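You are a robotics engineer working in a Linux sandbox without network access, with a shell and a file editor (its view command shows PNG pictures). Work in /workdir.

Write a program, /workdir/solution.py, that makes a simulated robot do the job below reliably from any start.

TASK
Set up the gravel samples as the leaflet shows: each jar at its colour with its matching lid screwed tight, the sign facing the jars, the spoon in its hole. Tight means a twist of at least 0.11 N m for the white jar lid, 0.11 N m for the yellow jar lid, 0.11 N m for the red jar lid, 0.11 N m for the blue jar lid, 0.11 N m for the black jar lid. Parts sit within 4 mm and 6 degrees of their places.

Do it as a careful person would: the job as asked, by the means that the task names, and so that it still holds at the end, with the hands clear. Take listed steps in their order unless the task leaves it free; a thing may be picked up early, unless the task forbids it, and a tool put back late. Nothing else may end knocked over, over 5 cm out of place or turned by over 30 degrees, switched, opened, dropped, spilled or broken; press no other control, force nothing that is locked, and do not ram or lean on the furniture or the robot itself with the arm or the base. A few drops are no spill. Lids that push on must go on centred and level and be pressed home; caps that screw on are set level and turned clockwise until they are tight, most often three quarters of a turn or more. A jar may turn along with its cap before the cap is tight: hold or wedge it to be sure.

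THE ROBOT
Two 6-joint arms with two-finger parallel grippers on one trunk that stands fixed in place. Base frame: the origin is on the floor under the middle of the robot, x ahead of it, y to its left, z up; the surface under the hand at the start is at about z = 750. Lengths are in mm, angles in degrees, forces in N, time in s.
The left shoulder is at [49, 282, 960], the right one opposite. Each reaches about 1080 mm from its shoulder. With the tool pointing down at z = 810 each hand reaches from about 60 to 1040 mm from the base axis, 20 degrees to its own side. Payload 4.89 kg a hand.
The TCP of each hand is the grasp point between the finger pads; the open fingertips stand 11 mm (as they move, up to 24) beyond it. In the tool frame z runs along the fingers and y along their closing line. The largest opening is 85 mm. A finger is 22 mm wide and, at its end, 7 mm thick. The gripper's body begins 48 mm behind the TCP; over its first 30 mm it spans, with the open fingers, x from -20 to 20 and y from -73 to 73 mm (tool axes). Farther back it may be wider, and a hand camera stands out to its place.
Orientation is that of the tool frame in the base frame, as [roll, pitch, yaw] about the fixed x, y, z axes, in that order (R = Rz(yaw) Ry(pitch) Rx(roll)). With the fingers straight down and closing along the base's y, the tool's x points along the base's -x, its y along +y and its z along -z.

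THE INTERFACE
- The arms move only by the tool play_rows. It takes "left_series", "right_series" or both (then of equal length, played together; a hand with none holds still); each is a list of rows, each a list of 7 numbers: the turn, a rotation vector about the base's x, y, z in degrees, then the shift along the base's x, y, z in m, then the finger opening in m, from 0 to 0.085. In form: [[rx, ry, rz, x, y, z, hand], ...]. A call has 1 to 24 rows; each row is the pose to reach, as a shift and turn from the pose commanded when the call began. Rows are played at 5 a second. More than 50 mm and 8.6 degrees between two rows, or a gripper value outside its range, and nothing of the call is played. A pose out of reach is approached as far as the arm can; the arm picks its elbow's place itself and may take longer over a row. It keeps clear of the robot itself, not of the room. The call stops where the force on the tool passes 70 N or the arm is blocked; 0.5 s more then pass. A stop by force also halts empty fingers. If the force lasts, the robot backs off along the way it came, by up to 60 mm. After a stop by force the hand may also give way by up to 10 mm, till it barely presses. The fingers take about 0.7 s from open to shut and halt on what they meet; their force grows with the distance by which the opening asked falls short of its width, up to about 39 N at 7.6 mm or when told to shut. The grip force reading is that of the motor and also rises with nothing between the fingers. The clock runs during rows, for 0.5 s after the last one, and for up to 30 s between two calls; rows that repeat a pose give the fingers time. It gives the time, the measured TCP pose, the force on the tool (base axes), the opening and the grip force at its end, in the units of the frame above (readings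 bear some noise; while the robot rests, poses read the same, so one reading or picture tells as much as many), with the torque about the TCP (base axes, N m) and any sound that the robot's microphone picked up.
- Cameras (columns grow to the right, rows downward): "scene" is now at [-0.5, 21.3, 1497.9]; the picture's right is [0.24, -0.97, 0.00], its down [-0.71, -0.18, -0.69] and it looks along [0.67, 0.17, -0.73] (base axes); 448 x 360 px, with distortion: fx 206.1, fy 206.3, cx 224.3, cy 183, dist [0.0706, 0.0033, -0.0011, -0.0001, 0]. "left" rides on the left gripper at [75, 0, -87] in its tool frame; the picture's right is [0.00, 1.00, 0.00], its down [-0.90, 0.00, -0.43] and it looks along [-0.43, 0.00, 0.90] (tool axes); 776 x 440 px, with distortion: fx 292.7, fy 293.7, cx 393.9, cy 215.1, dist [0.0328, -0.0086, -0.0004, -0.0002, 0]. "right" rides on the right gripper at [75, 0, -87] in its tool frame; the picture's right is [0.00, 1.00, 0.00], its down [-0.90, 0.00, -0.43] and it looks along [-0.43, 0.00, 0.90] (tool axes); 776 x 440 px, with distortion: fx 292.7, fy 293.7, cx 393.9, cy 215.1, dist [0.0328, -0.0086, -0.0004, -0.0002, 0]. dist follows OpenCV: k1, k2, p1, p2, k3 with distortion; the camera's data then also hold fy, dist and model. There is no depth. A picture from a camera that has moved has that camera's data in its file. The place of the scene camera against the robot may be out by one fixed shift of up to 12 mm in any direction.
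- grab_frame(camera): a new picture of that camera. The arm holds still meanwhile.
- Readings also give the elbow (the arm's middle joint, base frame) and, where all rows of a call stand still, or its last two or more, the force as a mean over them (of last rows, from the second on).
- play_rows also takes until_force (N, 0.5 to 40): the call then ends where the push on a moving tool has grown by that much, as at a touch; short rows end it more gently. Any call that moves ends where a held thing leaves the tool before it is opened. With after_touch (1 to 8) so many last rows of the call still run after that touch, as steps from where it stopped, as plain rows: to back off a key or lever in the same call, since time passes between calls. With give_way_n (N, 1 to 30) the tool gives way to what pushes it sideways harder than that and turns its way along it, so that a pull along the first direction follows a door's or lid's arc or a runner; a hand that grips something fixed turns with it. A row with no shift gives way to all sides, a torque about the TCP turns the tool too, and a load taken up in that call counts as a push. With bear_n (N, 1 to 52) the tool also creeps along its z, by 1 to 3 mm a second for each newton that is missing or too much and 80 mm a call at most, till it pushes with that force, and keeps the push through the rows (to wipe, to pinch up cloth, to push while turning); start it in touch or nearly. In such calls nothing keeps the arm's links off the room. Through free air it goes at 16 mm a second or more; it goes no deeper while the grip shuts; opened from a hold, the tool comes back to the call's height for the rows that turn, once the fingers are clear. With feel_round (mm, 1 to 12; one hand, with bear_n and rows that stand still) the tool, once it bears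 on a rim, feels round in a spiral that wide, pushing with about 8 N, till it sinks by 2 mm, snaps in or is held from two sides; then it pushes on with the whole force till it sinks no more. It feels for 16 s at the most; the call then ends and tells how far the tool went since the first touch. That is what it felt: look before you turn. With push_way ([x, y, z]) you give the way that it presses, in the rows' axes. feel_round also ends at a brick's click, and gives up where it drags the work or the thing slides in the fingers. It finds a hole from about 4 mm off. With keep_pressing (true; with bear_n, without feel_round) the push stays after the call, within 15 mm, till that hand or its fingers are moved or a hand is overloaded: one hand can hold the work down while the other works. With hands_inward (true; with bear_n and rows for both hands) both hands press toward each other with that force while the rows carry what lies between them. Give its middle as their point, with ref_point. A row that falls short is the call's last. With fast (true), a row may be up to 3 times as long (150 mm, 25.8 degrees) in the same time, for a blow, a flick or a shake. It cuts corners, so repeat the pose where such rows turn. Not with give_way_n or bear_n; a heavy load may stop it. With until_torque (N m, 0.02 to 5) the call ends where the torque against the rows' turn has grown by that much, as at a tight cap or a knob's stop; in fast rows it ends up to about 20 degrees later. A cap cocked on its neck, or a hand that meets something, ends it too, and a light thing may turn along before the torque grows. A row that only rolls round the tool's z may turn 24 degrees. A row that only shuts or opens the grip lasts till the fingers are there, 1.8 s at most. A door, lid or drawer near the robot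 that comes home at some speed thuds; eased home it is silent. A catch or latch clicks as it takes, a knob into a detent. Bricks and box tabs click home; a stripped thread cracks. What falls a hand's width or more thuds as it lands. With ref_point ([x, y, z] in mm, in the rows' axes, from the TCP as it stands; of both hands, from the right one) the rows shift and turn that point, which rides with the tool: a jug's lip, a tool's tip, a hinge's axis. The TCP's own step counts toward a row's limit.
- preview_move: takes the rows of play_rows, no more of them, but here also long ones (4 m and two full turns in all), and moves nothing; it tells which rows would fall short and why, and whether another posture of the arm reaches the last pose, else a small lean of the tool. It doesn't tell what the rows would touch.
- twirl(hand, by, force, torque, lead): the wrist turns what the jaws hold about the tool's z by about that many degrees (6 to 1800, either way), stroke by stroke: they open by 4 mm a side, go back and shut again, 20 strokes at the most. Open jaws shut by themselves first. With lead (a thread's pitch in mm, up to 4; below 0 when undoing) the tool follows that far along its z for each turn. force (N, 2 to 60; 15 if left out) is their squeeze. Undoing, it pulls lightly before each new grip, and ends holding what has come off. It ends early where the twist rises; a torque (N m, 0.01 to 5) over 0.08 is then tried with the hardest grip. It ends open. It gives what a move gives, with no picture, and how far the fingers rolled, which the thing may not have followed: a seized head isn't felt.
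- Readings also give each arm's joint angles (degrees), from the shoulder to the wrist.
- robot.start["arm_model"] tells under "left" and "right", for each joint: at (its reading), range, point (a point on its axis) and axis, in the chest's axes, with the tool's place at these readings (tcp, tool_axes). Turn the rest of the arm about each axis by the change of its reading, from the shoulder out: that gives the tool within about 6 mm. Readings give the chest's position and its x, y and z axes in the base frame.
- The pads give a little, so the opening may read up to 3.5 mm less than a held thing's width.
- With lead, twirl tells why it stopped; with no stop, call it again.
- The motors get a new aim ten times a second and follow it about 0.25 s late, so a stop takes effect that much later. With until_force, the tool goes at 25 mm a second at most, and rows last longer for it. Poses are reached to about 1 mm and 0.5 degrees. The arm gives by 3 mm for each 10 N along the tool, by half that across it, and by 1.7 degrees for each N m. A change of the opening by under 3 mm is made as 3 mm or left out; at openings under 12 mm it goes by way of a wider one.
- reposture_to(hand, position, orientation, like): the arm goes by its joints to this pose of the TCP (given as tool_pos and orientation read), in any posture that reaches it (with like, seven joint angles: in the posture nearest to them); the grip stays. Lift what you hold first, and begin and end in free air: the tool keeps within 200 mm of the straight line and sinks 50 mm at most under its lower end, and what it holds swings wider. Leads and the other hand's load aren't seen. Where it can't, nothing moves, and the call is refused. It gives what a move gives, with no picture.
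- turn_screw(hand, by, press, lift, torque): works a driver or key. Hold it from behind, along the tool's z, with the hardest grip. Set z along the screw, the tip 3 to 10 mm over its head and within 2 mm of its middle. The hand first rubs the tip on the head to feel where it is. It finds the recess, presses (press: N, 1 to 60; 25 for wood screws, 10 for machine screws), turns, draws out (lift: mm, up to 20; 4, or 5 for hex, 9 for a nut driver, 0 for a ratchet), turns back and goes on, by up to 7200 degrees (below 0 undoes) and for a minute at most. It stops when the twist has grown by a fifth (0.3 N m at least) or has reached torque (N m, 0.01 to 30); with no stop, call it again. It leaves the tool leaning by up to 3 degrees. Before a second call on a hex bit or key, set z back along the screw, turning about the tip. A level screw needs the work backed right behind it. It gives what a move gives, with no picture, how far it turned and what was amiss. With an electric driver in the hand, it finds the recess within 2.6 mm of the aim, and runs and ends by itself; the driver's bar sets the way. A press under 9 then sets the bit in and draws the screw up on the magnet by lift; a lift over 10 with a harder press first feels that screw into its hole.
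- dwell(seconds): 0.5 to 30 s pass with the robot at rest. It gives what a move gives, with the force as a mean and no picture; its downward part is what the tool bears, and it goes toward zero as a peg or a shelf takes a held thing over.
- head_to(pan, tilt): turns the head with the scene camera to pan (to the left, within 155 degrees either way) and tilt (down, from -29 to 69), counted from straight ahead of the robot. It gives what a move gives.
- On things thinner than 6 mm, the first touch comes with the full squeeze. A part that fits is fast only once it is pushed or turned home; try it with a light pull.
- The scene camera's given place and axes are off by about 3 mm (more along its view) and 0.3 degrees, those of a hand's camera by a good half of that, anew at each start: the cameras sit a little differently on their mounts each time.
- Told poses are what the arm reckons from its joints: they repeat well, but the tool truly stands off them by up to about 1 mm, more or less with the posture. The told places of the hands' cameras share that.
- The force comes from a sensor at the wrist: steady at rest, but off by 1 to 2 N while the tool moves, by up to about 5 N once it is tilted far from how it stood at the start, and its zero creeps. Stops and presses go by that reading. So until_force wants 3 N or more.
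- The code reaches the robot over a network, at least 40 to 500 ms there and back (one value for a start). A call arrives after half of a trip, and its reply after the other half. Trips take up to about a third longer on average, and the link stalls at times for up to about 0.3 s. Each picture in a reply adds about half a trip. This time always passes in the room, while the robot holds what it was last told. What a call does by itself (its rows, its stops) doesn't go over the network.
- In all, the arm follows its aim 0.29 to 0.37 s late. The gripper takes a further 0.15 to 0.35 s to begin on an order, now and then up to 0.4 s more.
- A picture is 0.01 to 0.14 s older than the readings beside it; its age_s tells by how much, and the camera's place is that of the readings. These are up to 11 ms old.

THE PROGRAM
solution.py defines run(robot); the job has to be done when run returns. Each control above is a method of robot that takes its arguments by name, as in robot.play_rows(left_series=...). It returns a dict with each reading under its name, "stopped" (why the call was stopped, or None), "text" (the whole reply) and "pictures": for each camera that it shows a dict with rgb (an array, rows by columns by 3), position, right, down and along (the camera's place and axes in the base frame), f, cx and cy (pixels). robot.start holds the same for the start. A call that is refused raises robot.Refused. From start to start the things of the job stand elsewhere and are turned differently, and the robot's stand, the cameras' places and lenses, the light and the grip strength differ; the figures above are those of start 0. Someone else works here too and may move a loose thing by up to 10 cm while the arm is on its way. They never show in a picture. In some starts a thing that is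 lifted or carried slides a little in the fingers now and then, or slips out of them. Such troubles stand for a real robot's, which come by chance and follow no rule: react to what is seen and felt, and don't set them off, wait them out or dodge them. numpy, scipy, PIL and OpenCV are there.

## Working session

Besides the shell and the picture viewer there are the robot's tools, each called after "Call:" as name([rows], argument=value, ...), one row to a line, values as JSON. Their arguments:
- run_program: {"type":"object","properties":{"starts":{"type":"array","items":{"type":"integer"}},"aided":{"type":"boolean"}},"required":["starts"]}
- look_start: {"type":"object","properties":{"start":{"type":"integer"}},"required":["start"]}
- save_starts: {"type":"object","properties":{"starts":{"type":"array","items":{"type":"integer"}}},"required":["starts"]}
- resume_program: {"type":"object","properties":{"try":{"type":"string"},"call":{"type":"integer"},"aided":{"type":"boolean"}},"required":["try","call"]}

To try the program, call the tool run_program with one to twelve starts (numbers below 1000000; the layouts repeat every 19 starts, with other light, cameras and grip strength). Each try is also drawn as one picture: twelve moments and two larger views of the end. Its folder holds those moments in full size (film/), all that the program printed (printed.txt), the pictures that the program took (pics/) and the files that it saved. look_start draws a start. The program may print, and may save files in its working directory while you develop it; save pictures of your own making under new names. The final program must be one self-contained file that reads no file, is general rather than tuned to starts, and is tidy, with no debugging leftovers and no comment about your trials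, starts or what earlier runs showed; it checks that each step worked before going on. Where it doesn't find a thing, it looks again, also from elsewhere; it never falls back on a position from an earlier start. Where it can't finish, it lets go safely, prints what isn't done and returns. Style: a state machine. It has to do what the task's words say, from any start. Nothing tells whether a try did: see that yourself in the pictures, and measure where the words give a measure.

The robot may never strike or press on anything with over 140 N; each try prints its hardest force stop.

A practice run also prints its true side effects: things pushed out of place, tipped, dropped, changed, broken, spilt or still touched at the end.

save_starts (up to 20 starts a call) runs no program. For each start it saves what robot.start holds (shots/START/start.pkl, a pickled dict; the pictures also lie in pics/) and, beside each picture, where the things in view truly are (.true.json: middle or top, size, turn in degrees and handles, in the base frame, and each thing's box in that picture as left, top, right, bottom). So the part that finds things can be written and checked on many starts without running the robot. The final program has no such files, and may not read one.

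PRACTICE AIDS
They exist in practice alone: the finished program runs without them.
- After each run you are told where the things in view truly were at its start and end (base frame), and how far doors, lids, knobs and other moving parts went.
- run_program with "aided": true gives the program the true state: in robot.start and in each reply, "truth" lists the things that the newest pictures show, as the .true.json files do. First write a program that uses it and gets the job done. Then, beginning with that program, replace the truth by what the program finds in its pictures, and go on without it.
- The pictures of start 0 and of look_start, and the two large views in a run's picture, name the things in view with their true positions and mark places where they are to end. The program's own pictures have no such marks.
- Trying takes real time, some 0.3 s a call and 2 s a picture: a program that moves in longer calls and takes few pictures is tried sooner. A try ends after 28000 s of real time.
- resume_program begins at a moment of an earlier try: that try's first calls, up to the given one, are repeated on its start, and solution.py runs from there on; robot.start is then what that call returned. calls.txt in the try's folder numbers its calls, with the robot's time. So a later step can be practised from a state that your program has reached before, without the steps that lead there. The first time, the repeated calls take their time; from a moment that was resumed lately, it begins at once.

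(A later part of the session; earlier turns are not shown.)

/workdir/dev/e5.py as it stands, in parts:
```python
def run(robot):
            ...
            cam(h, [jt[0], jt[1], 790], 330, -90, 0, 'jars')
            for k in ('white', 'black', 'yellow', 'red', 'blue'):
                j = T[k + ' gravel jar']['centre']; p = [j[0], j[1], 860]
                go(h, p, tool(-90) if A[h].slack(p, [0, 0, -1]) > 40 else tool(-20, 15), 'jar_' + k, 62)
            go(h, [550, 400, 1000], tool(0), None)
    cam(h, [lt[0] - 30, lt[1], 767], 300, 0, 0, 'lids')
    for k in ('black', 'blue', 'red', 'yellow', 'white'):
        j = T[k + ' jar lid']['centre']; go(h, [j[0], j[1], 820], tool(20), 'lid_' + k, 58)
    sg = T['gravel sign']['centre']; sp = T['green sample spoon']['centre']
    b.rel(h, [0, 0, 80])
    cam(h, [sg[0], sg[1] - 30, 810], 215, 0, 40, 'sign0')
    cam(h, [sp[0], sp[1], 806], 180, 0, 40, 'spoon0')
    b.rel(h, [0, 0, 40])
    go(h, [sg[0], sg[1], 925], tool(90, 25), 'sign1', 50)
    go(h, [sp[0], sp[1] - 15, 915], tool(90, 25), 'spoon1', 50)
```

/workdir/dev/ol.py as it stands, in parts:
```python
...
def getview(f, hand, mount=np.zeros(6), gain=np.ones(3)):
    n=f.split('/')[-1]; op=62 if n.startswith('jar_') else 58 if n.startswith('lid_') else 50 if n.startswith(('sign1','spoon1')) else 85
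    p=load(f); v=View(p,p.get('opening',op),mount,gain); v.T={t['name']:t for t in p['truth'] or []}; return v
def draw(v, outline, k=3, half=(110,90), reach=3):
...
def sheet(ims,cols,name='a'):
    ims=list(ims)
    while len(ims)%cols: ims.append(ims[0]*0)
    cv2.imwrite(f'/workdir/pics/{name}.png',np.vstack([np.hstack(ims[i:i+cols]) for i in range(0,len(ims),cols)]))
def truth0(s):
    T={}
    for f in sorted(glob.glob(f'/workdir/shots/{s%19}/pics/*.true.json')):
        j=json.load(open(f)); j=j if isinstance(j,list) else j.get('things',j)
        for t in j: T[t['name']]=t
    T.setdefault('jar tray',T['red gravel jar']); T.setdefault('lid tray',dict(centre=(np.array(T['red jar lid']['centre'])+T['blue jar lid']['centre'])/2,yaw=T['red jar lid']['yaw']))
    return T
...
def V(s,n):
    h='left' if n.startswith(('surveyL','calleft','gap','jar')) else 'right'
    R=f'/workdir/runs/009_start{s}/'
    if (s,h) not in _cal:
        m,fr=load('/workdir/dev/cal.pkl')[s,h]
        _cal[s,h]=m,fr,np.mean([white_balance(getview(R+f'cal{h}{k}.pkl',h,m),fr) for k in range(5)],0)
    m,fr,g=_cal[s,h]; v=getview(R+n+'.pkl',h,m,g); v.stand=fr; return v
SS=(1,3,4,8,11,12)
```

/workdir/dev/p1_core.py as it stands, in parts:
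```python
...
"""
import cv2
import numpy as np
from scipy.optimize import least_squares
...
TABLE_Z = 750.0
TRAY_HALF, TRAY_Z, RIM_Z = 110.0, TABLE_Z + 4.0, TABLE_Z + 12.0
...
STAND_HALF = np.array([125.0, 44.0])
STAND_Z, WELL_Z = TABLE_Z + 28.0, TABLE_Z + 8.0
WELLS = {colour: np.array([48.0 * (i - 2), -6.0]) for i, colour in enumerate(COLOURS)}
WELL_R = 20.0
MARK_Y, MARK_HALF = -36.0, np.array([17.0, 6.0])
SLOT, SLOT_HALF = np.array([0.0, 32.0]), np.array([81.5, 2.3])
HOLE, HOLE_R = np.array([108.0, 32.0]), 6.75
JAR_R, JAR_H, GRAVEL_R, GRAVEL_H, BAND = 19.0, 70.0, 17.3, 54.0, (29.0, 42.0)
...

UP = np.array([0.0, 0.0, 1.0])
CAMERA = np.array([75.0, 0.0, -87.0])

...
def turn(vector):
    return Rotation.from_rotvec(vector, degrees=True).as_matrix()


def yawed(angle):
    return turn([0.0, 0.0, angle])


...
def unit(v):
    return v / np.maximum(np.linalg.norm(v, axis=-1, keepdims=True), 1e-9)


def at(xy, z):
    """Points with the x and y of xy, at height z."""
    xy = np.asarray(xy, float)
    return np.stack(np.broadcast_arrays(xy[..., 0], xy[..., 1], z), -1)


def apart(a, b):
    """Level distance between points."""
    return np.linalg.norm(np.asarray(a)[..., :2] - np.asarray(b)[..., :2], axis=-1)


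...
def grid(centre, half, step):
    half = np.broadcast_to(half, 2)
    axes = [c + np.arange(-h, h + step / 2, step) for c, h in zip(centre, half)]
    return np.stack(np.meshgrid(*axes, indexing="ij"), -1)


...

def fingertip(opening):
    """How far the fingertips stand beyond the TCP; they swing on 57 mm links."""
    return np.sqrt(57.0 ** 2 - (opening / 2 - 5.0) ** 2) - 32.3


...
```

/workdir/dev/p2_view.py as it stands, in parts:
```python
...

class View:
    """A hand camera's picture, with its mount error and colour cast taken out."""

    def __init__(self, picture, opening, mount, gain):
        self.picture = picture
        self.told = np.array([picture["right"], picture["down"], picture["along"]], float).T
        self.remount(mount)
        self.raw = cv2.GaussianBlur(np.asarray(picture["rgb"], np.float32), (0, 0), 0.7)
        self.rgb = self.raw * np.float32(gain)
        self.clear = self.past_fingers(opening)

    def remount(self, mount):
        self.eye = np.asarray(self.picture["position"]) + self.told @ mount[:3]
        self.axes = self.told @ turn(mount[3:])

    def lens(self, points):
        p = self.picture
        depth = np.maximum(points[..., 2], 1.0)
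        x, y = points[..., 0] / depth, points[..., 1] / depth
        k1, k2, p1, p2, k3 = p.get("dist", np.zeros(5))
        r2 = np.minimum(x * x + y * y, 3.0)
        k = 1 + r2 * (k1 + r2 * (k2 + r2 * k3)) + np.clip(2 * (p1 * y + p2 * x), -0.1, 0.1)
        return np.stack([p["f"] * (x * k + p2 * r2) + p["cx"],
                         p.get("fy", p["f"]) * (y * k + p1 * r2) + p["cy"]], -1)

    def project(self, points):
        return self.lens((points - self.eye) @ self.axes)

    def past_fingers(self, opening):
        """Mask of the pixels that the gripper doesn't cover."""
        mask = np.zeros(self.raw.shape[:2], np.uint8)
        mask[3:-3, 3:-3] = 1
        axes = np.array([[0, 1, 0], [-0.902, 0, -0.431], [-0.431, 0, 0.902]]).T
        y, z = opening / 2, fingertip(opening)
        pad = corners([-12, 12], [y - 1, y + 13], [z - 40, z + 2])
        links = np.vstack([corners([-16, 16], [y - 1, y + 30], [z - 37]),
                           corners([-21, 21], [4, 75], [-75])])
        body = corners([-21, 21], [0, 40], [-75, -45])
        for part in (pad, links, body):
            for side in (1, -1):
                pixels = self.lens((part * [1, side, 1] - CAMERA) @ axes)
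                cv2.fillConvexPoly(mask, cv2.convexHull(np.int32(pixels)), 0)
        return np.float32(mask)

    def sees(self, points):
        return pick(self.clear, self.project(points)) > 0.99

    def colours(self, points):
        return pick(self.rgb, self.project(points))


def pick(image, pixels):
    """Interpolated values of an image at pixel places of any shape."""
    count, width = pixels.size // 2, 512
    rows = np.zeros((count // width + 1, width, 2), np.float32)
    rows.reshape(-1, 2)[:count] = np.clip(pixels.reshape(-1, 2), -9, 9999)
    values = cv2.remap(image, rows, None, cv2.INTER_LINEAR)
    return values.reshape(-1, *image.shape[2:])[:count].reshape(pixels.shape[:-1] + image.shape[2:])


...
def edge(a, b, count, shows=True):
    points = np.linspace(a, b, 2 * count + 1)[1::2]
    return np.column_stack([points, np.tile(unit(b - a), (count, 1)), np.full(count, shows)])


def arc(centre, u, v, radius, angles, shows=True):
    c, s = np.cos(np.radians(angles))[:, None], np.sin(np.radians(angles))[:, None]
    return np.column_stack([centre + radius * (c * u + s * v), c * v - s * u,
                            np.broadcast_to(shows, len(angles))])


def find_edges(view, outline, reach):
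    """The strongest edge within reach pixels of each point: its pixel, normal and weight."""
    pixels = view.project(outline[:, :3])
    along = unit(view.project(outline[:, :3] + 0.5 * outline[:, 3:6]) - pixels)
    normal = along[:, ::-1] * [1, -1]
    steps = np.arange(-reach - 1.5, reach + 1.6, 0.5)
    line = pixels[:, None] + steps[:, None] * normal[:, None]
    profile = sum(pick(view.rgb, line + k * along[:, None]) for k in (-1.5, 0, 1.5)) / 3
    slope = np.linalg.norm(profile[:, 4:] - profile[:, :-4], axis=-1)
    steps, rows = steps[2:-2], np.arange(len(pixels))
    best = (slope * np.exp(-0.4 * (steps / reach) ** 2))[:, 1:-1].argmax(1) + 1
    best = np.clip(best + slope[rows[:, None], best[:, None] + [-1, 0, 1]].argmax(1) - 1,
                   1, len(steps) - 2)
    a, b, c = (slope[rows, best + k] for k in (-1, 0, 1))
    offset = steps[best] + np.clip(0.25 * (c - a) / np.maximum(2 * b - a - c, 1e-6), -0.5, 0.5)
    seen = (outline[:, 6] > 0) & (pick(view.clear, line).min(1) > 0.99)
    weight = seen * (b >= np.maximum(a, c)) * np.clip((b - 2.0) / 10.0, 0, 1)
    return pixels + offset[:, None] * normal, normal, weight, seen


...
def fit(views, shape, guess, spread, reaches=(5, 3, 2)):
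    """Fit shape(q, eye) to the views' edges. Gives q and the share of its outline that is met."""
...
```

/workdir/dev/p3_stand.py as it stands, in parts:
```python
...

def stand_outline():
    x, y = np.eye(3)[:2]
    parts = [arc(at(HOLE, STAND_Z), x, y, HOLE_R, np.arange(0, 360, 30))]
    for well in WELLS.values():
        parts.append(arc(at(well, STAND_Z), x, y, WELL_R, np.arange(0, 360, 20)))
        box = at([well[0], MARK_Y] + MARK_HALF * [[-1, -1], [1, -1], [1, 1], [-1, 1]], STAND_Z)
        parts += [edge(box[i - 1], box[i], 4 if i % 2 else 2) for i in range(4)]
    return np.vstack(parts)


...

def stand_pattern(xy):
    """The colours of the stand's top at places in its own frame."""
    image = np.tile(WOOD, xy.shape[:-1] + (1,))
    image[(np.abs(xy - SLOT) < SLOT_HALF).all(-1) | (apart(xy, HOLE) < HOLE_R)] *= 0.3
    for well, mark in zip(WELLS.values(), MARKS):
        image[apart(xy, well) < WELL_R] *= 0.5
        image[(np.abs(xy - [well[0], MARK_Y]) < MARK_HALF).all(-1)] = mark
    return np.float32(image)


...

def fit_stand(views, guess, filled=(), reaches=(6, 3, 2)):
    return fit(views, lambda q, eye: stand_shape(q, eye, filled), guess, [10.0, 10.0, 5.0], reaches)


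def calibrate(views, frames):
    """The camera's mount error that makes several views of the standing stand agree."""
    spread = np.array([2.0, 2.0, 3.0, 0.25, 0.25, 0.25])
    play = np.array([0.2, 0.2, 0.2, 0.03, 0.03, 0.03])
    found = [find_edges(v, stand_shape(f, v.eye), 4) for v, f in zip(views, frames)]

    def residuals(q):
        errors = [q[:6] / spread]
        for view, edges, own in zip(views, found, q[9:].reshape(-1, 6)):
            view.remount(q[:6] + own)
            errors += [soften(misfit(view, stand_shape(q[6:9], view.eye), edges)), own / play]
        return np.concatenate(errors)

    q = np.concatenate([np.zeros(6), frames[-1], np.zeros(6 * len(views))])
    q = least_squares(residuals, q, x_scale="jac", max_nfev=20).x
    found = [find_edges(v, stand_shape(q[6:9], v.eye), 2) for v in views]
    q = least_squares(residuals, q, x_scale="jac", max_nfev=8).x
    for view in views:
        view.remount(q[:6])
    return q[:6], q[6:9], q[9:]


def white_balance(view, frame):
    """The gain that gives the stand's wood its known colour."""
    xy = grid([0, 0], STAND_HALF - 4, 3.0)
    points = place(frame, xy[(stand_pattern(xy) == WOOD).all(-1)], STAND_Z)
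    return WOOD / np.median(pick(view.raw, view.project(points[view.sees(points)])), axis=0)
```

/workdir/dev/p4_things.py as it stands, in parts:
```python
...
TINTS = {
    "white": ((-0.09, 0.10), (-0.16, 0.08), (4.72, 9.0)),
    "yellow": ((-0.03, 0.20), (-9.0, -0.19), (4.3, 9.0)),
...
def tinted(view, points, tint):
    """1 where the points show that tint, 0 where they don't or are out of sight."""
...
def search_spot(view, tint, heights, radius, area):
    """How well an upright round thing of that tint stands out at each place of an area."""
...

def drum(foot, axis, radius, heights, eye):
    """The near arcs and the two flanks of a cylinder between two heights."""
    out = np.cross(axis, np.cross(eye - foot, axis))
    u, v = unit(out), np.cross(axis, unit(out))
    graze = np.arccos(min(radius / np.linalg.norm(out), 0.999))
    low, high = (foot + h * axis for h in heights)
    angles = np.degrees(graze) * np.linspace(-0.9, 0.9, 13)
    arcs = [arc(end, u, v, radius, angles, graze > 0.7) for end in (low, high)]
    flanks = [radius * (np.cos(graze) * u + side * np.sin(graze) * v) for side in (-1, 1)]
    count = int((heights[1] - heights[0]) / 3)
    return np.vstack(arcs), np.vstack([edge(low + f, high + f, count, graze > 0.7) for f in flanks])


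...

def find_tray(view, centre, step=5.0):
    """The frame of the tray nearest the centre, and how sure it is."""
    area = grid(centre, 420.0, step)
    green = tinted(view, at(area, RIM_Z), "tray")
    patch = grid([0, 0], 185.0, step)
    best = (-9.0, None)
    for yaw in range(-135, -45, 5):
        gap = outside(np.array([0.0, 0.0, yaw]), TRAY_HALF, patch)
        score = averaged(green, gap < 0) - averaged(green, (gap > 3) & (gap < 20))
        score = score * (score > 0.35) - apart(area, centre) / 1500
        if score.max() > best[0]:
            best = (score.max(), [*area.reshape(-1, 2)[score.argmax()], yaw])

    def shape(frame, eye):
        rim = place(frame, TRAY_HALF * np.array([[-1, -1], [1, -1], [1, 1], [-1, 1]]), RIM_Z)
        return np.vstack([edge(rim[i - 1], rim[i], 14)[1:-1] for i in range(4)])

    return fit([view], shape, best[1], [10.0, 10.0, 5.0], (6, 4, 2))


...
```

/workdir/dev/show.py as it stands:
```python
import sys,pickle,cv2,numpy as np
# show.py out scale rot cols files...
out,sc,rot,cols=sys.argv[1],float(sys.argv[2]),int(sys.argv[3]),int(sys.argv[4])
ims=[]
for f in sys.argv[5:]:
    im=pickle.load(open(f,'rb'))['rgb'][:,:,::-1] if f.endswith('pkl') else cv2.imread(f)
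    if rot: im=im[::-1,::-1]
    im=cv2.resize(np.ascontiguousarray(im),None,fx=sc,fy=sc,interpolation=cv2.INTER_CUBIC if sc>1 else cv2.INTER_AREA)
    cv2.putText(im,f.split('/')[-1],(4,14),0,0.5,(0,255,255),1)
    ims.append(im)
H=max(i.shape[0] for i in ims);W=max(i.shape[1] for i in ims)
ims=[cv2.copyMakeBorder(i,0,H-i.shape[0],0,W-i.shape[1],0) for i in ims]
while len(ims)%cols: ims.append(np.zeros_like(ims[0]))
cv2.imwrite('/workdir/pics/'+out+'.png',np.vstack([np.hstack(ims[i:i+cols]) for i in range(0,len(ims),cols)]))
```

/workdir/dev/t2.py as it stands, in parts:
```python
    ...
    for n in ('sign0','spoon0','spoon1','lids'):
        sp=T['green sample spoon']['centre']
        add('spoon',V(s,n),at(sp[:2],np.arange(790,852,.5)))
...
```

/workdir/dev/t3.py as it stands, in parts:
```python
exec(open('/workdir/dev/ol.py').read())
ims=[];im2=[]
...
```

```bash
cd /workdir; sed -i 's/^JAR_R, JAR_H, GRAVEL_R, GRAVEL_H, BAND = .*/JAR_R, JAR_H, GRAVEL_R, GRAVEL_H, BAND = 19.0, 70.0, 17.3, 60.0, (37.3, 50.3)/' dev/p1_core.py
cat > dev/t4.py <<'E'
exec(open('/workdir/dev/ol.py').read())
ims=[]
for s in (1,8,12):
    T=truth0(s); sg=T['gravel sign']; vs=[V(s,'sign0'),V(s,'spoon0'),V(s,'lids')]
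    def pose(q): return at(q[:2],754.), yawed(q[2])@turn([q[3],0,0])
    def sh(q,e):
        p,R=pose(q); c=np.array([[-80,-1.5,0],[80,-1.5,0],[80,-1.5,125],[-80,-1.5,125]])@R.T+p
        return np.vstack([edge(c[i-1],c[i],16) for i in range(4)])
    q,ql=fit(vs,sh,[sg['centre'][0]+3,sg['centre'][1],sg['yaw'],3],[4,4,3,3]); print(s,sg,q,ql,T['green sample spoon'])
    p,R=pose(q); X,Z=np.meshgrid(np.arange(-90,125,.25),np.arange(135,-5,-.25))
    im=vs[0].colours(np.stack([X,X*0-1.5,Z],-1)@R.T+p)[:,:,::-1].clip(0,255).astype(np.uint8).copy()
    for x in range(-80,81,10):
        for z in range(0,126,10): cv2.circle(im,((x+90)*4,(135-z)*4),2 if x%50==0 and z%50==0 else 1,(255,0,0),-1)
    sp=T['green sample spoon']; v=vs[1]; X,Z=np.meshgrid(np.arange(-30,30,.25),np.arange(135,-5,-.25)); o=[]
    for v,a in ((vs[1],0),(V(s,'spoon1'),90)):
        i2=v.colours(np.stack([X,X*0,Z],-1)@yawed(sp['yaw']+a).T+at(sp['centre'],754.))[:,:,::-1].clip(0,255).astype(np.uint8).copy()
        for x in range(-20,21,10):
            for z in range(0,126,10): cv2.circle(i2,((x+30)*4,(135-z)*4),2 if x%50==0 and z%50==0 else 1,(255,0,0),-1)
        o.append(i2)
    ims.append(np.hstack([im]+o))
sheet(ims[1:],1)
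E
python3 dev/t4.py
```

```text
1 {'name': 'gravel sign', 'centre': [888.0, -302.0, 816.0], 'size': [160.0, 3.0, 125.0], 'yaw': -93.0, 'tilt': 3, 'foot_top_z': [754.0, 879.0], 'box': [259, 178, 292, 195]} [ 890.96 -304.14  -93.09    3.1 ] 0.6629834254143646 {'name': 'green sample spoon', 'centre': [875.0, -404.0, 806.0], 'size': [27.0, 12.0, 103.0], 'yaw': -93.0, 'tilt': 0, 'foot_top_z': [754.0, 857.0]}
8 {'name': 'gravel sign', 'centre': [844.0, -103.0, 816.0], 'size': [160.0, 3.0, 125.0], 'yaw': -92.0, 'tilt': 3, 'foot_top_z': [754.0, 879.0], 'box': [248, 169, 276, 185]} [ 847.33 -102.73  -91.53    3.47] 0.6201117318435754 {'name': 'green sample spoon', 'centre': [834.0, -205.0, 806.0], 'size': [27.0, 12.0, 103.0], 'yaw': -92.0, 'tilt': 0, 'foot_top_z': [754.0, 857.0], 'box': [275, 175, 280, 185]}
12 {'name': 'gravel sign', 'centre': [831.0, -262.0, 816.0], 'size': [160.0, 3.0, 125.0], 'yaw': -88.0, 'tilt': 3, 'foot_top_z': [754.0, 879.0], 'box': [237, 162, 263, 178]} [ 834.13 -263.19  -87.45    3.22] 0.6494252873563219 {'name': 'green sample spoon', 'centre': [829.0, -364.0, 806.0], 'size': [27.0, 12.0, 103.0], 'yaw': -88.0, 'tilt': 0, 'foot_top_z': [754.0, 857.0], 'box': [263, 165, 268, 175]}
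```

View /workdir/pics/a.png

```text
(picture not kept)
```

```bash
cd /workdir; ls runs/004_start0/*.pkl runs/008_start0/*.pkl | xargs -n1 basename | tr '\n' ' '; python3 dev/show.py a 0.75 1 3 runs/004_start0/{redj1,redj2,l1,l2}.pkl runs/008_start0/{sg2,sg3,sg3l,sp3,sp4}.pkl
```

```text
bluej0.pkl bluej1.pkl bluej2.pkl bluej3.pkl l0.pkl l1.pkl l2.pkl redj0.pkl redj1.pkl redj2.pkl redj3.pkl s0.pkl s1.pkl hand0.pkl hand1.pkl jarside0.pkl jarside1.pkl sg0.pkl sg1.pkl sg2.pkl sg3.pkl sg3l.pkl sp0.pkl sp1.pkl sp2.pkl sp3.pkl sp4.pkl sp5.pkl 
```

View /workdir/pics/a.png

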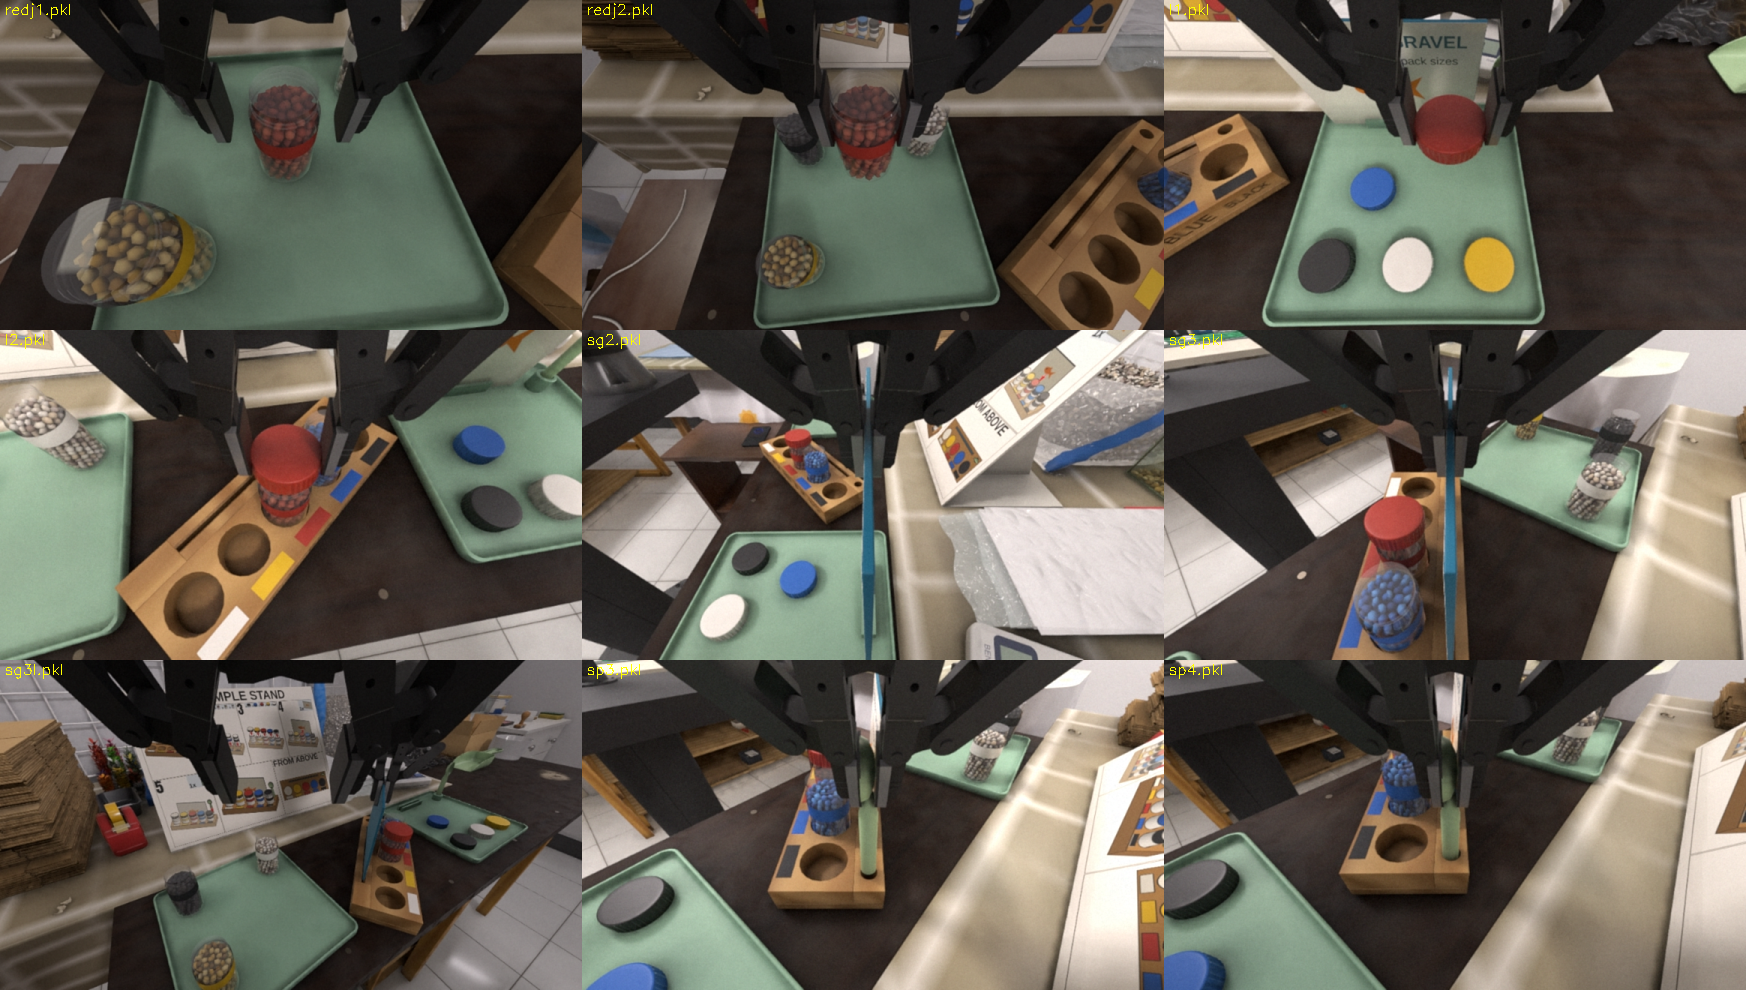

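```bash
cd /workdir; mkdir -p dev/old; cp dev/p[0-9]_*.py dev/old/; python3 - <<'E'
s=open('dev/p1_core.py').read()
a=s.index('JAR_R, JAR_H'); b=s.index('UP = ')
s=s[:a]+s[b:]
s=s.replace('UP = np.array([0.0, 0.0, 1.0])\nCAMERA = np.array([75.0, 0.0, -87.0])','X, Y, UP = np.eye(3)\nCAMERA = np.array([75.0, 0.0, -87.0])\nSQUARE = np.array([[-1, -1], [1, -1], [1, 1], [-1, 1]])')
a=s.index('def fingertip')
s=s[:a]+'''def heading(axes):
    """The yaw of a tool or of a part, told by its y."""
    return np.degrees(np.arctan2(-axes[0, 1], axes[1, 1]))


def rotvec(axes):
    return Rotation.from_matrix(axes).as_rotvec(degrees=True)


def tilt(axes):
    return np.degrees(np.arccos(np.clip(axes[2, 2], -1, 1)))


def lattice(xs, ys, zs):
    return np.stack(np.meshgrid(xs, ys, zs), -1).reshape(-1, 3).astype(float)


def rings(radius, heights, count=12):
    angles = np.linspace(0, 2 * np.pi, count, endpoint=False)
    return np.vstack([at(radius * np.column_stack([np.cos(angles), np.sin(angles)]), z)
                      for z in heights])


class Pose:
    """A place and three axes; a @ b is the pose or the points b, given in a, in a's parent."""

    def __init__(self, point, axes=np.eye(3)):
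        self.point, self.axes = np.array(point, float), np.array(axes, float)

    def __matmul__(self, other):
        if isinstance(other, Pose):
            return Pose(self @ other.point, self.axes @ other.axes)
        return np.asarray(other) @ self.axes.T + self.point

    def inverse(self):
        return Pose(-self.point @ self.axes, self.axes.T)

    def shifted(self, by):
        return Pose(self.point + by, self.axes)

    def at_height(self, z):
        return Pose(at(self.point, z), self.axes)


def gripper_boxes(opening):
    """The hand as boxes in the tool frame: pads, links, knuckles, and last the body and camera."""
    y = opening / 2
    tip = np.sqrt(57.0 ** 2 - (y - 5.0) ** 2) - 32.3  # the fingers swing on 57 mm links
    finger = np.array([[[-11, 11], [y, y + 12], [tip - 38, tip]],
                       [[-16, 16], [y, y + 29], [-45, tip - 37]]])
    knuckle = 58 + 0.36 * y
    return np.vstack([finger, np.sort(finger * [[1], [-1], [1]]),
                      [[[-21, 21], [-knuckle, knuckle], [-83, -45]],
                       [[-50, 95], [-40, 40], [-240, -83]]]])


def clearance(pose, opening, points):
    """How far the hand in that pose stays from the points."""
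    boxes = gripper_boxes(opening)
    p = (pose.inverse() @ points)[:, None]
    d = np.maximum(boxes[..., 0] - p, p - boxes[..., 1])
    return np.min(np.linalg.norm(np.maximum(d, 0), axis=-1) + np.minimum(d.max(-1), 0), initial=99)

'''
open('dev/p1_core.py','w').write(s)

s=open('dev/p2_view.py').read()
a=s.index('class View'); b=s.index('def pick')
s=s[:a]+'''class View:
    """A hand camera's picture, with its mount error and colour cast taken out."""

    def __init__(self, picture, mount, gain):
        self.picture = picture
        self.told = np.array([picture["right"], picture["down"], picture["along"]], float).T
        self.remount(mount)
        rgb = np.asarray(picture["rgb"], np.float32)
        self.rgb = cv2.GaussianBlur(rgb, (0, 0), 0.7) * np.float32(gain)
        self.clear = np.pad(np.ones(np.subtract(rgb.shape[:2], 6), np.float32), 3)

    def remount(self, mount):
        self.eye = np.asarray(self.picture["position"]) + self.told @ mount[:3]
        self.axes = self.told @ turn(mount[3:])

    def project(self, points):
        p = self.picture
        points = (points - self.eye) @ self.axes
        depth = np.maximum(points[..., 2], 1.0)
        x, y = points[..., 0] / depth, points[..., 1] / depth
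        k1, k2, p1, p2, k3 = p.get("dist", np.zeros(5))
        r2 = np.minimum(x * x + y * y, 3.0)
        k = 1 + r2 * (k1 + r2 * (k2 + r2 * k3)) + np.clip(2 * (p1 * y + p2 * x), -0.1, 0.1)
        return np.stack([p["f"] * (x * k + p2 * r2) + p["cx"],
                         p.get("fy", p["f"]) * (y * k + p1 * r2) + p["cy"]], -1)

    def without(self, solids):
        """The same view, blind where it shows these convex solids."""
        view = copy.copy(self)
        view.clear = self.clear.copy()
        for points in solids:
            if ((points - self.eye) @ self.axes[:, 2]).min() > 5:
                cv2.fillConvexPoly(view.clear, cv2.convexHull(np.int32(self.project(points) + 0.5)), 0)
        return view

    def sees(self, points):
        ahead = (points - self.eye) @ self.axes[:, 2] > 5
        return ahead & (pick(self.clear, self.project(points)) > 0.99)

    def colours(self, points):
        return pick(self.rgb, self.project(points))


'''+s[b:]
s=s.replace('''def find_edges(''','''def drum(eye, radius, low, high):
    """The near arcs and the two flanks of a cylinder about z, between two heights."""
    u = unit(at(eye, 0.0))
    v = np.array([-u[1], u[0], 0.0])
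    graze = np.arccos(radius / max(np.hypot(*eye[:2]), 1.01 * radius))
    angles = np.degrees(graze) * np.linspace(-0.9, 0.9, 13)
    arcs = [arc(z * UP, u, v, radius, angles, graze > 0.7) for z in (low, high)]
    sides = [radius * (np.cos(graze) * u + side * np.sin(graze) * v) for side in (-1, 1)]
    flanks = [edge(at(s, low), at(s, high), int((high - low) / 3), graze > 0.7) for s in sides]
    return np.vstack(arcs), np.vstack(flanks)


def posed(pose, outline):
    return np.column_stack([pose @ outline[:, :3], outline[:, 3:6] @ pose.axes.T, outline[:, 6]])


def find_edges(''')
open('dev/p2_view.py','w').write(s)
s=open('dev/p1_core.py').read().replace('import cv2\n','import copy\n\nimport cv2\n'); open('dev/p1_core.py','w').write(s)

s=open('dev/p3_stand.py').read()
a=s.index('def stand_outline'); b=s.index('def stand_pattern')
s=s[:a]+'''def stand_markings():
    parts = [arc(at(HOLE, 0.0), X, Y, HOLE_R, np.arange(0, 360, 30))]
    for well in WELLS.values():
        parts.append(arc(at(well, 0.0), X, Y, WELL_R, np.arange(0, 360, 20)))
        mark = at([well[0], MARK_Y] + MARK_HALF * SQUARE, 0.0)
        parts += [edge(mark[i - 1], mark[i], 4 if i % 2 else 2) for i in range(4)]
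    return np.vstack(parts)


STAND_MARKINGS = stand_markings()
STAND_RIM = np.vstack([edge(*at(STAND_HALF * SQUARE[[i - 1, i]], 0.0), 12 if i % 2 else 7)
                       for i in range(4)])


def stand_shape(frame, eye):
    """The wells and marks on the stand's top, and its outer edges against the table."""
    pose = Pose(at(frame, STAND_Z), yawed(frame[2]))
    rim = posed(pose, STAND_RIM)
    rim[np.cross(rim[:, 3:6], eye - rim[:, :3])[:, 2] < 0, 2] = TABLE_Z
    rim[:, 6] = np.abs(np.cross(rim[:, 3:6], eye - rim[:, :3])[:, 2] + 40) > 40
    return np.vstack([posed(pose, STAND_MARKINGS), rim])


'''+s[b:]
s=s.replace('''def fit_stand(views, guess, filled=(), reaches=(6, 3, 2)):
    return fit(views, lambda q, eye: stand_shape(q, eye, filled), guess, [10.0, 10.0, 5.0], reaches)''','''def fit_stand(view, guess):
    return fit([view], stand_shape, guess, [10.0, 10.0, 5.0], (6, 3, 2))''')
s=s.replace("pick(view.raw, view.project(points[view.sees(points)]))","view.colours(points[view.sees(points)])")
s=s.replace("return q[:6], q[6:9], q[9:]","return q[:6], q[6:9]")
open('dev/p3_stand.py','w').write(s)

s=open('dev/p4_things.py').read()
a=s.index('def drum'); b=s.index('def find_tray')
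s=s[:a]+'''def search_figure(view, tint, inner, outer, feet):
    """How well a figure of that tint, given by points in and round it, stands at each foot."""
    inner, outer = (tinted(view, feet[..., None, :] + points, tint).mean(-1) for points in (inner, outer))
    return inner - outer


'''+s[b:]
s=s.replace("TRAY_HALF * np.array([[-1, -1], [1, -1], [1, 1], [-1, 1]])","TRAY_HALF * SQUARE")
s=s.replace('(-0.16, 0.08), (4.72, 9.0))','(-0.16, 0.08), (4.55, 9.0))')
open('dev/p4_things.py','w').write(s)
E
cat > dev/p5_parts.py <<'E'

# ---------------------------------------------------------------- the parts

class Part:
    """A thing that goes onto the stand. Its frame lies in its foot, with z up and its face to -y."""

    colour = None
    side = "right"    # the hand that fetches it
    rest = WELL_Z     # the height of its foot once it is put in
    entry = STAND_Z   # the height at which its foot meets the rim of its place

    def __init__(self, name, seat):
        self.name, self.seat = name, seat
        self.pose = None     # where it was last seen
        self.in_hand = None  # its pose in the tool frame, while it is held
        self.placed = self.done = False
        self.tries = 0

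    def refine(self, views, guesses, spread):
        """The pose that fits the views best, from guesses that may be off by spread in own axes."""
        fits = []
        for guess in guesses:
            def shape(q, eye):
                pose = guess @ Pose(q[:3], turn(q[3:]))
                return posed(pose, self.outline(pose.inverse() @ eye))

            q, met = fit(views, shape, np.zeros(6), np.maximum(spread, 0.005))
            fits.append((guess @ Pose(q[:3], turn(q[3:])), met))
        return max(fits, key=lambda found: found[1])


class Round(Part):
    """A jar or a lid."""

    def __init__(self, colour):
        super().__init__(f"{colour} {type(self).__name__.lower()}", WELLS[colour])
        self.colour = colour

    def search(self, view, area, yaw):
        return search_spot(view, self.colour, np.add(self.tinted_span, TRAY_Z), self.tinted_radius, area)


class Jar(Round):
    side = "left"
    solid = rings(19.0, [0.0, 35.0, 70.0])
    tinted_span, tinted_radius = (3.0, 56.0), 17.0
    grip_height, opening, squeeze, width = 59.0, 62.0, 25.0, 37.6

    def outline(self, eye):
        return np.vstack(drum(eye, 19.2, 37.3, 50.3))  # its coloured band


class Lid(Round):
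    solid = rings(20.5, [0.0, 13.5])
    tinted_span, tinted_radius = (0.0, 13.5), 20.5
    grip_height, opening, squeeze, width = 26.0, 58.0, 30.0, 40.6
    rest, entry = WELL_Z + 65.5, WELL_Z + 70.0

    def outline(self, eye):
        away = -unit(at(eye, 0.0))
        far = arc(13.25 * UP, away, np.cross(UP, away), 20.35, np.linspace(-95, 95, 17))
        return np.vstack([far, *drum(eye, 20.5, 0.7, 13.25)])


def upright(xz, y=0.0):
    """Points of the plane at y, from their x and z."""
    return at(xz, y)[..., [0, 2, 1]]


def oval(centre, half_x, half_z, angles, shows):
    return arc(np.asarray(centre), half_x * X, half_z * UP, 1.0, np.asarray(angles), shows)


class Flat(Part):
    """The sign or the spoon: it stands in a holder and has a face."""

    def search(self, view, area, yaw):
        inner, outer = (upright(points) @ yawed(yaw).T for points in (self.inner, self.outer))
        return search_figure(view, self.tint, inner, outer, at(area, TRAY_Z))


class Sign(Flat):
    solid = lattice(np.linspace(-80, 80, 11), [-1.5, 1.5], [0.0, 60.0, 90.0, 125.0])
    grip_height, opening, squeeze, width = 114.0, 32.0, 0.0, 2.8
    tint = "fish"
    inner = [(-28, 59), (-20, 56), (-10, 54), (-10, 62), (-10, 69), (-4, 74), (0, 56), (6, 62),
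             (18, 62), (25, 69), (25, 54)]
    outer = [(-37, 62), (-26, 74), (-26, 49), (-10, 45), (10, 53), (10, 70), (32, 62), (-10, 82)]

    def outline(self, eye):
        face = eye[1] < -0.25 * np.linalg.norm(eye)
        rim = upright([(-80, 0), (80, 0), (80, 125), (-80, 125)], -1.5)
        tail = upright([(9.5, 61.5), (31.25, 76.5), (24, 61.5), (31.25, 46.5)], -1.5)
        parts = [oval((-10.5, -1.5, 61.5), 21.25, 11.0, np.r_[30, 45, 105:340:15], face)]
        for i in range(4):
            parts += [edge(rim[i - 1], rim[i], 12, face), edge(tail[i - 1], tail[i], 5, face)[1:-1]]
        for y in (-1.5, 1.5):  # seen edge-on, its near end shows as a strip
            parts.append(edge(*upright([(80, 0), (80, 125)], y), 12, abs(eye[1]) < 8 and eye[0] > 80))
        return np.vstack(parts)


class Spoon(Flat):
    solid = np.vstack([rings(6.0, [0.0, 40.0], 6), lattice([-13.5, 13.5], [-4.5, 4.5], [75.0, 103.0])])
    grip_height, opening, squeeze, width = 89.0, 36.0, 0.0, 8.8
    tint = "spoon"
    inner = [(x, z) for x in (-3, 3) for z in (25, 40, 55)] + [(x, z) for x in (-8, 0, 8) for z in (80, 92)]
    outer = [(x, z) for x in (-11, 11) for z in (25, 40, 55)] + [(-19, 86), (19, 86), (0, 110)]

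    def outline(self, eye):
        face = abs(eye[1]) > 0.5 * np.linalg.norm(eye - 86 * UP)
        return np.vstack([drum(eye, 6.0, 8.0, 54.0)[1],
                          oval((0.0, -3.0, 85.7), 13.5, 17.3, np.arange(-50, 231, 14), face)])

E
python3 - <<'E'
s=open('/workdir/dev/ol.py').read()
s=s.replace("v=View(p,p.get('opening',op),mount,gain);","""v=View(p,mount,gain); Rt=v.told@np.array([[0, 1, 0], [-0.902, 0, -0.431], [-0.431, 0, 0.902]]); P=Pose(p['position']-Rt@CAMERA,Rt); v.tool=P
    v=v.without([P@lattice(*b) for b in gripper_boxes(p.get('opening',op))[:-1]+[-1,1]]);""")
open('/workdir/dev/ol.py','w').write(s)
E
cat > dev/t4.py <<'E'
exec(open('/workdir/dev/ol.py').read())
ims=[];im2=[]
for s in SS:
    T=truth0(s); v=V(s,'surveyR'); tr,_=find_tray(v,v.stand[:2]+[0,-280]); off=v.stand[:2]-T['wooden sample stand']['centre'][:2]
    for P,n,ns in ((Sign('sign',SLOT),'gravel sign',('sign0','spoon0')),(Spoon('spoon',HOLE),'green sample spoon',('sign0','spoon0','spoon1'))):
        t=time.time(); area=grid(tr[:2],200,2.5); out=[]
        for vs in ([v,V(s,'lids')],[V(s,x) for x in ns]):
            sc=np.mean([P.search(w,area,tr[2]) for w in vs[:2]],0); p=area.reshape(-1,2)[cv2.blur(sc,(3,3)).argmax()]; out+=[p-T[n]['centre'][:2],sc.max().round(2),sc[apart(area,p)>40].max().round(2)]
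        po,q=P.refine(vs,[Pose(at(p,754.),yawed(tr[2]))],[4,4,0,3,1,3])
        print(s,n[-5:],*out,(po@[0,0,P.solid[:,2].max()/2])[:2]-T[n]['centre'][:2]-off,rotvec(yawed(-T[n]['yaw'])@po.axes),round(q,2),round(time.time()-t,1))
        for w in vs[-2:]:
            (ims if n[1]=='r' and 'sign' in n else im2).append(draw(w,posed(po,P.outline(po.inverse()@w.eye)),2,(150,90) if 'sign' in n else (37,90)))
w=V(1,'jar_red'); m=(w.rgb[::-1,::-1,::-1]*(1-.4*(1-w.clear[::-1,::-1,None]))+[0,0,60]*(1-w.clear[::-1,::-1,None])).clip(0,255).astype(np.uint8)
cv2.imwrite('/workdir/pics/a.png',np.vstack([np.hstack([ims[0],ims[8],cv2.resize(m,(576,360))]),np.hstack(im2)]))
E
python3 dev/t4.py
```

```text
1  sign [-1.13 -3.9 ] 0.55 0.09 [-1.13 -1.4 ] 1.0 0.15 [ 0.27 -0.38] [ 1.2  -0.19 -0.39] 0.59 0.4
1 spoon [-8.13  3.1 ] 0.96 0.35 [-0.63 -1.9 ] 1.0 0.21 [0.51 0.21] [-0.34 -0.11 -2.61] 0.73 0.4
3  sign [ 0.95 -4.28] 0.45 0.09 [0.95 0.72] 1.0 0.1 [0.92 0.08] [ 2.49 -0.44  0.49] 0.68 0.4
3 spoon [-2.05  0.22] 0.96 0.31 [ 2.95 -2.28] 1.0 0.21 [0.77 0.54] [-1.05 -0.09 -0.43] 0.73 0.4
4  sign [-0.88 -2.1 ] 0.64 0.09 [1.62 0.4 ] 1.0 0.15 [ 1.42 -0.36] [ 2.01 -0.57 -0.59] 0.71 0.4
4 spoon [-3.38  0.9 ] 1.0 0.19 [ 1.62 -1.6 ] 1.0 0.21 [0.12 0.25] [-1.05 -0.19 -0.42] 0.76 0.4
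8  sign [-0.15  0.75] 0.64 0.14 [-0.15  0.75] 1.0 0.15 [-0.03 -0.11] [ 0.9  -0.21 -0.42] 0.63 0.4
8 spoon [-5.15  2.75] 1.0 0.25 [-0.15  0.25] 1.0 0.21 [-0.37 -0.21] [-0.85  0.02 -1.  ] 0.73 0.4
11  sign [-1.63  0.29] 0.55 0.09 [0.87 2.79] 1.0 0.15 [0.18 0.4 ] [ 0.57  0.09 -0.24] 0.65 0.4
11 spoon [-2.63  2.29] 0.96 0.17 [-0.13  2.29] 1.0 0.17 [0.08 0.38] [-0.05 -0.04  2.57] 0.73 0.4
12  sign [ 0.13 -3.71] 0.55 0.09 [ 0.13 -1.21] 1.0 0.15 [-0.06  0.52] [ 2.84 -0.39  0.29] 0.76 0.4
12 spoon [-2.87 -1.71] 0.96 0.38 [-0.37 -1.71] 1.0 0.21 [-0.37  0.23] [-0.03 -0.58 -1.32] 0.75 0.4
```

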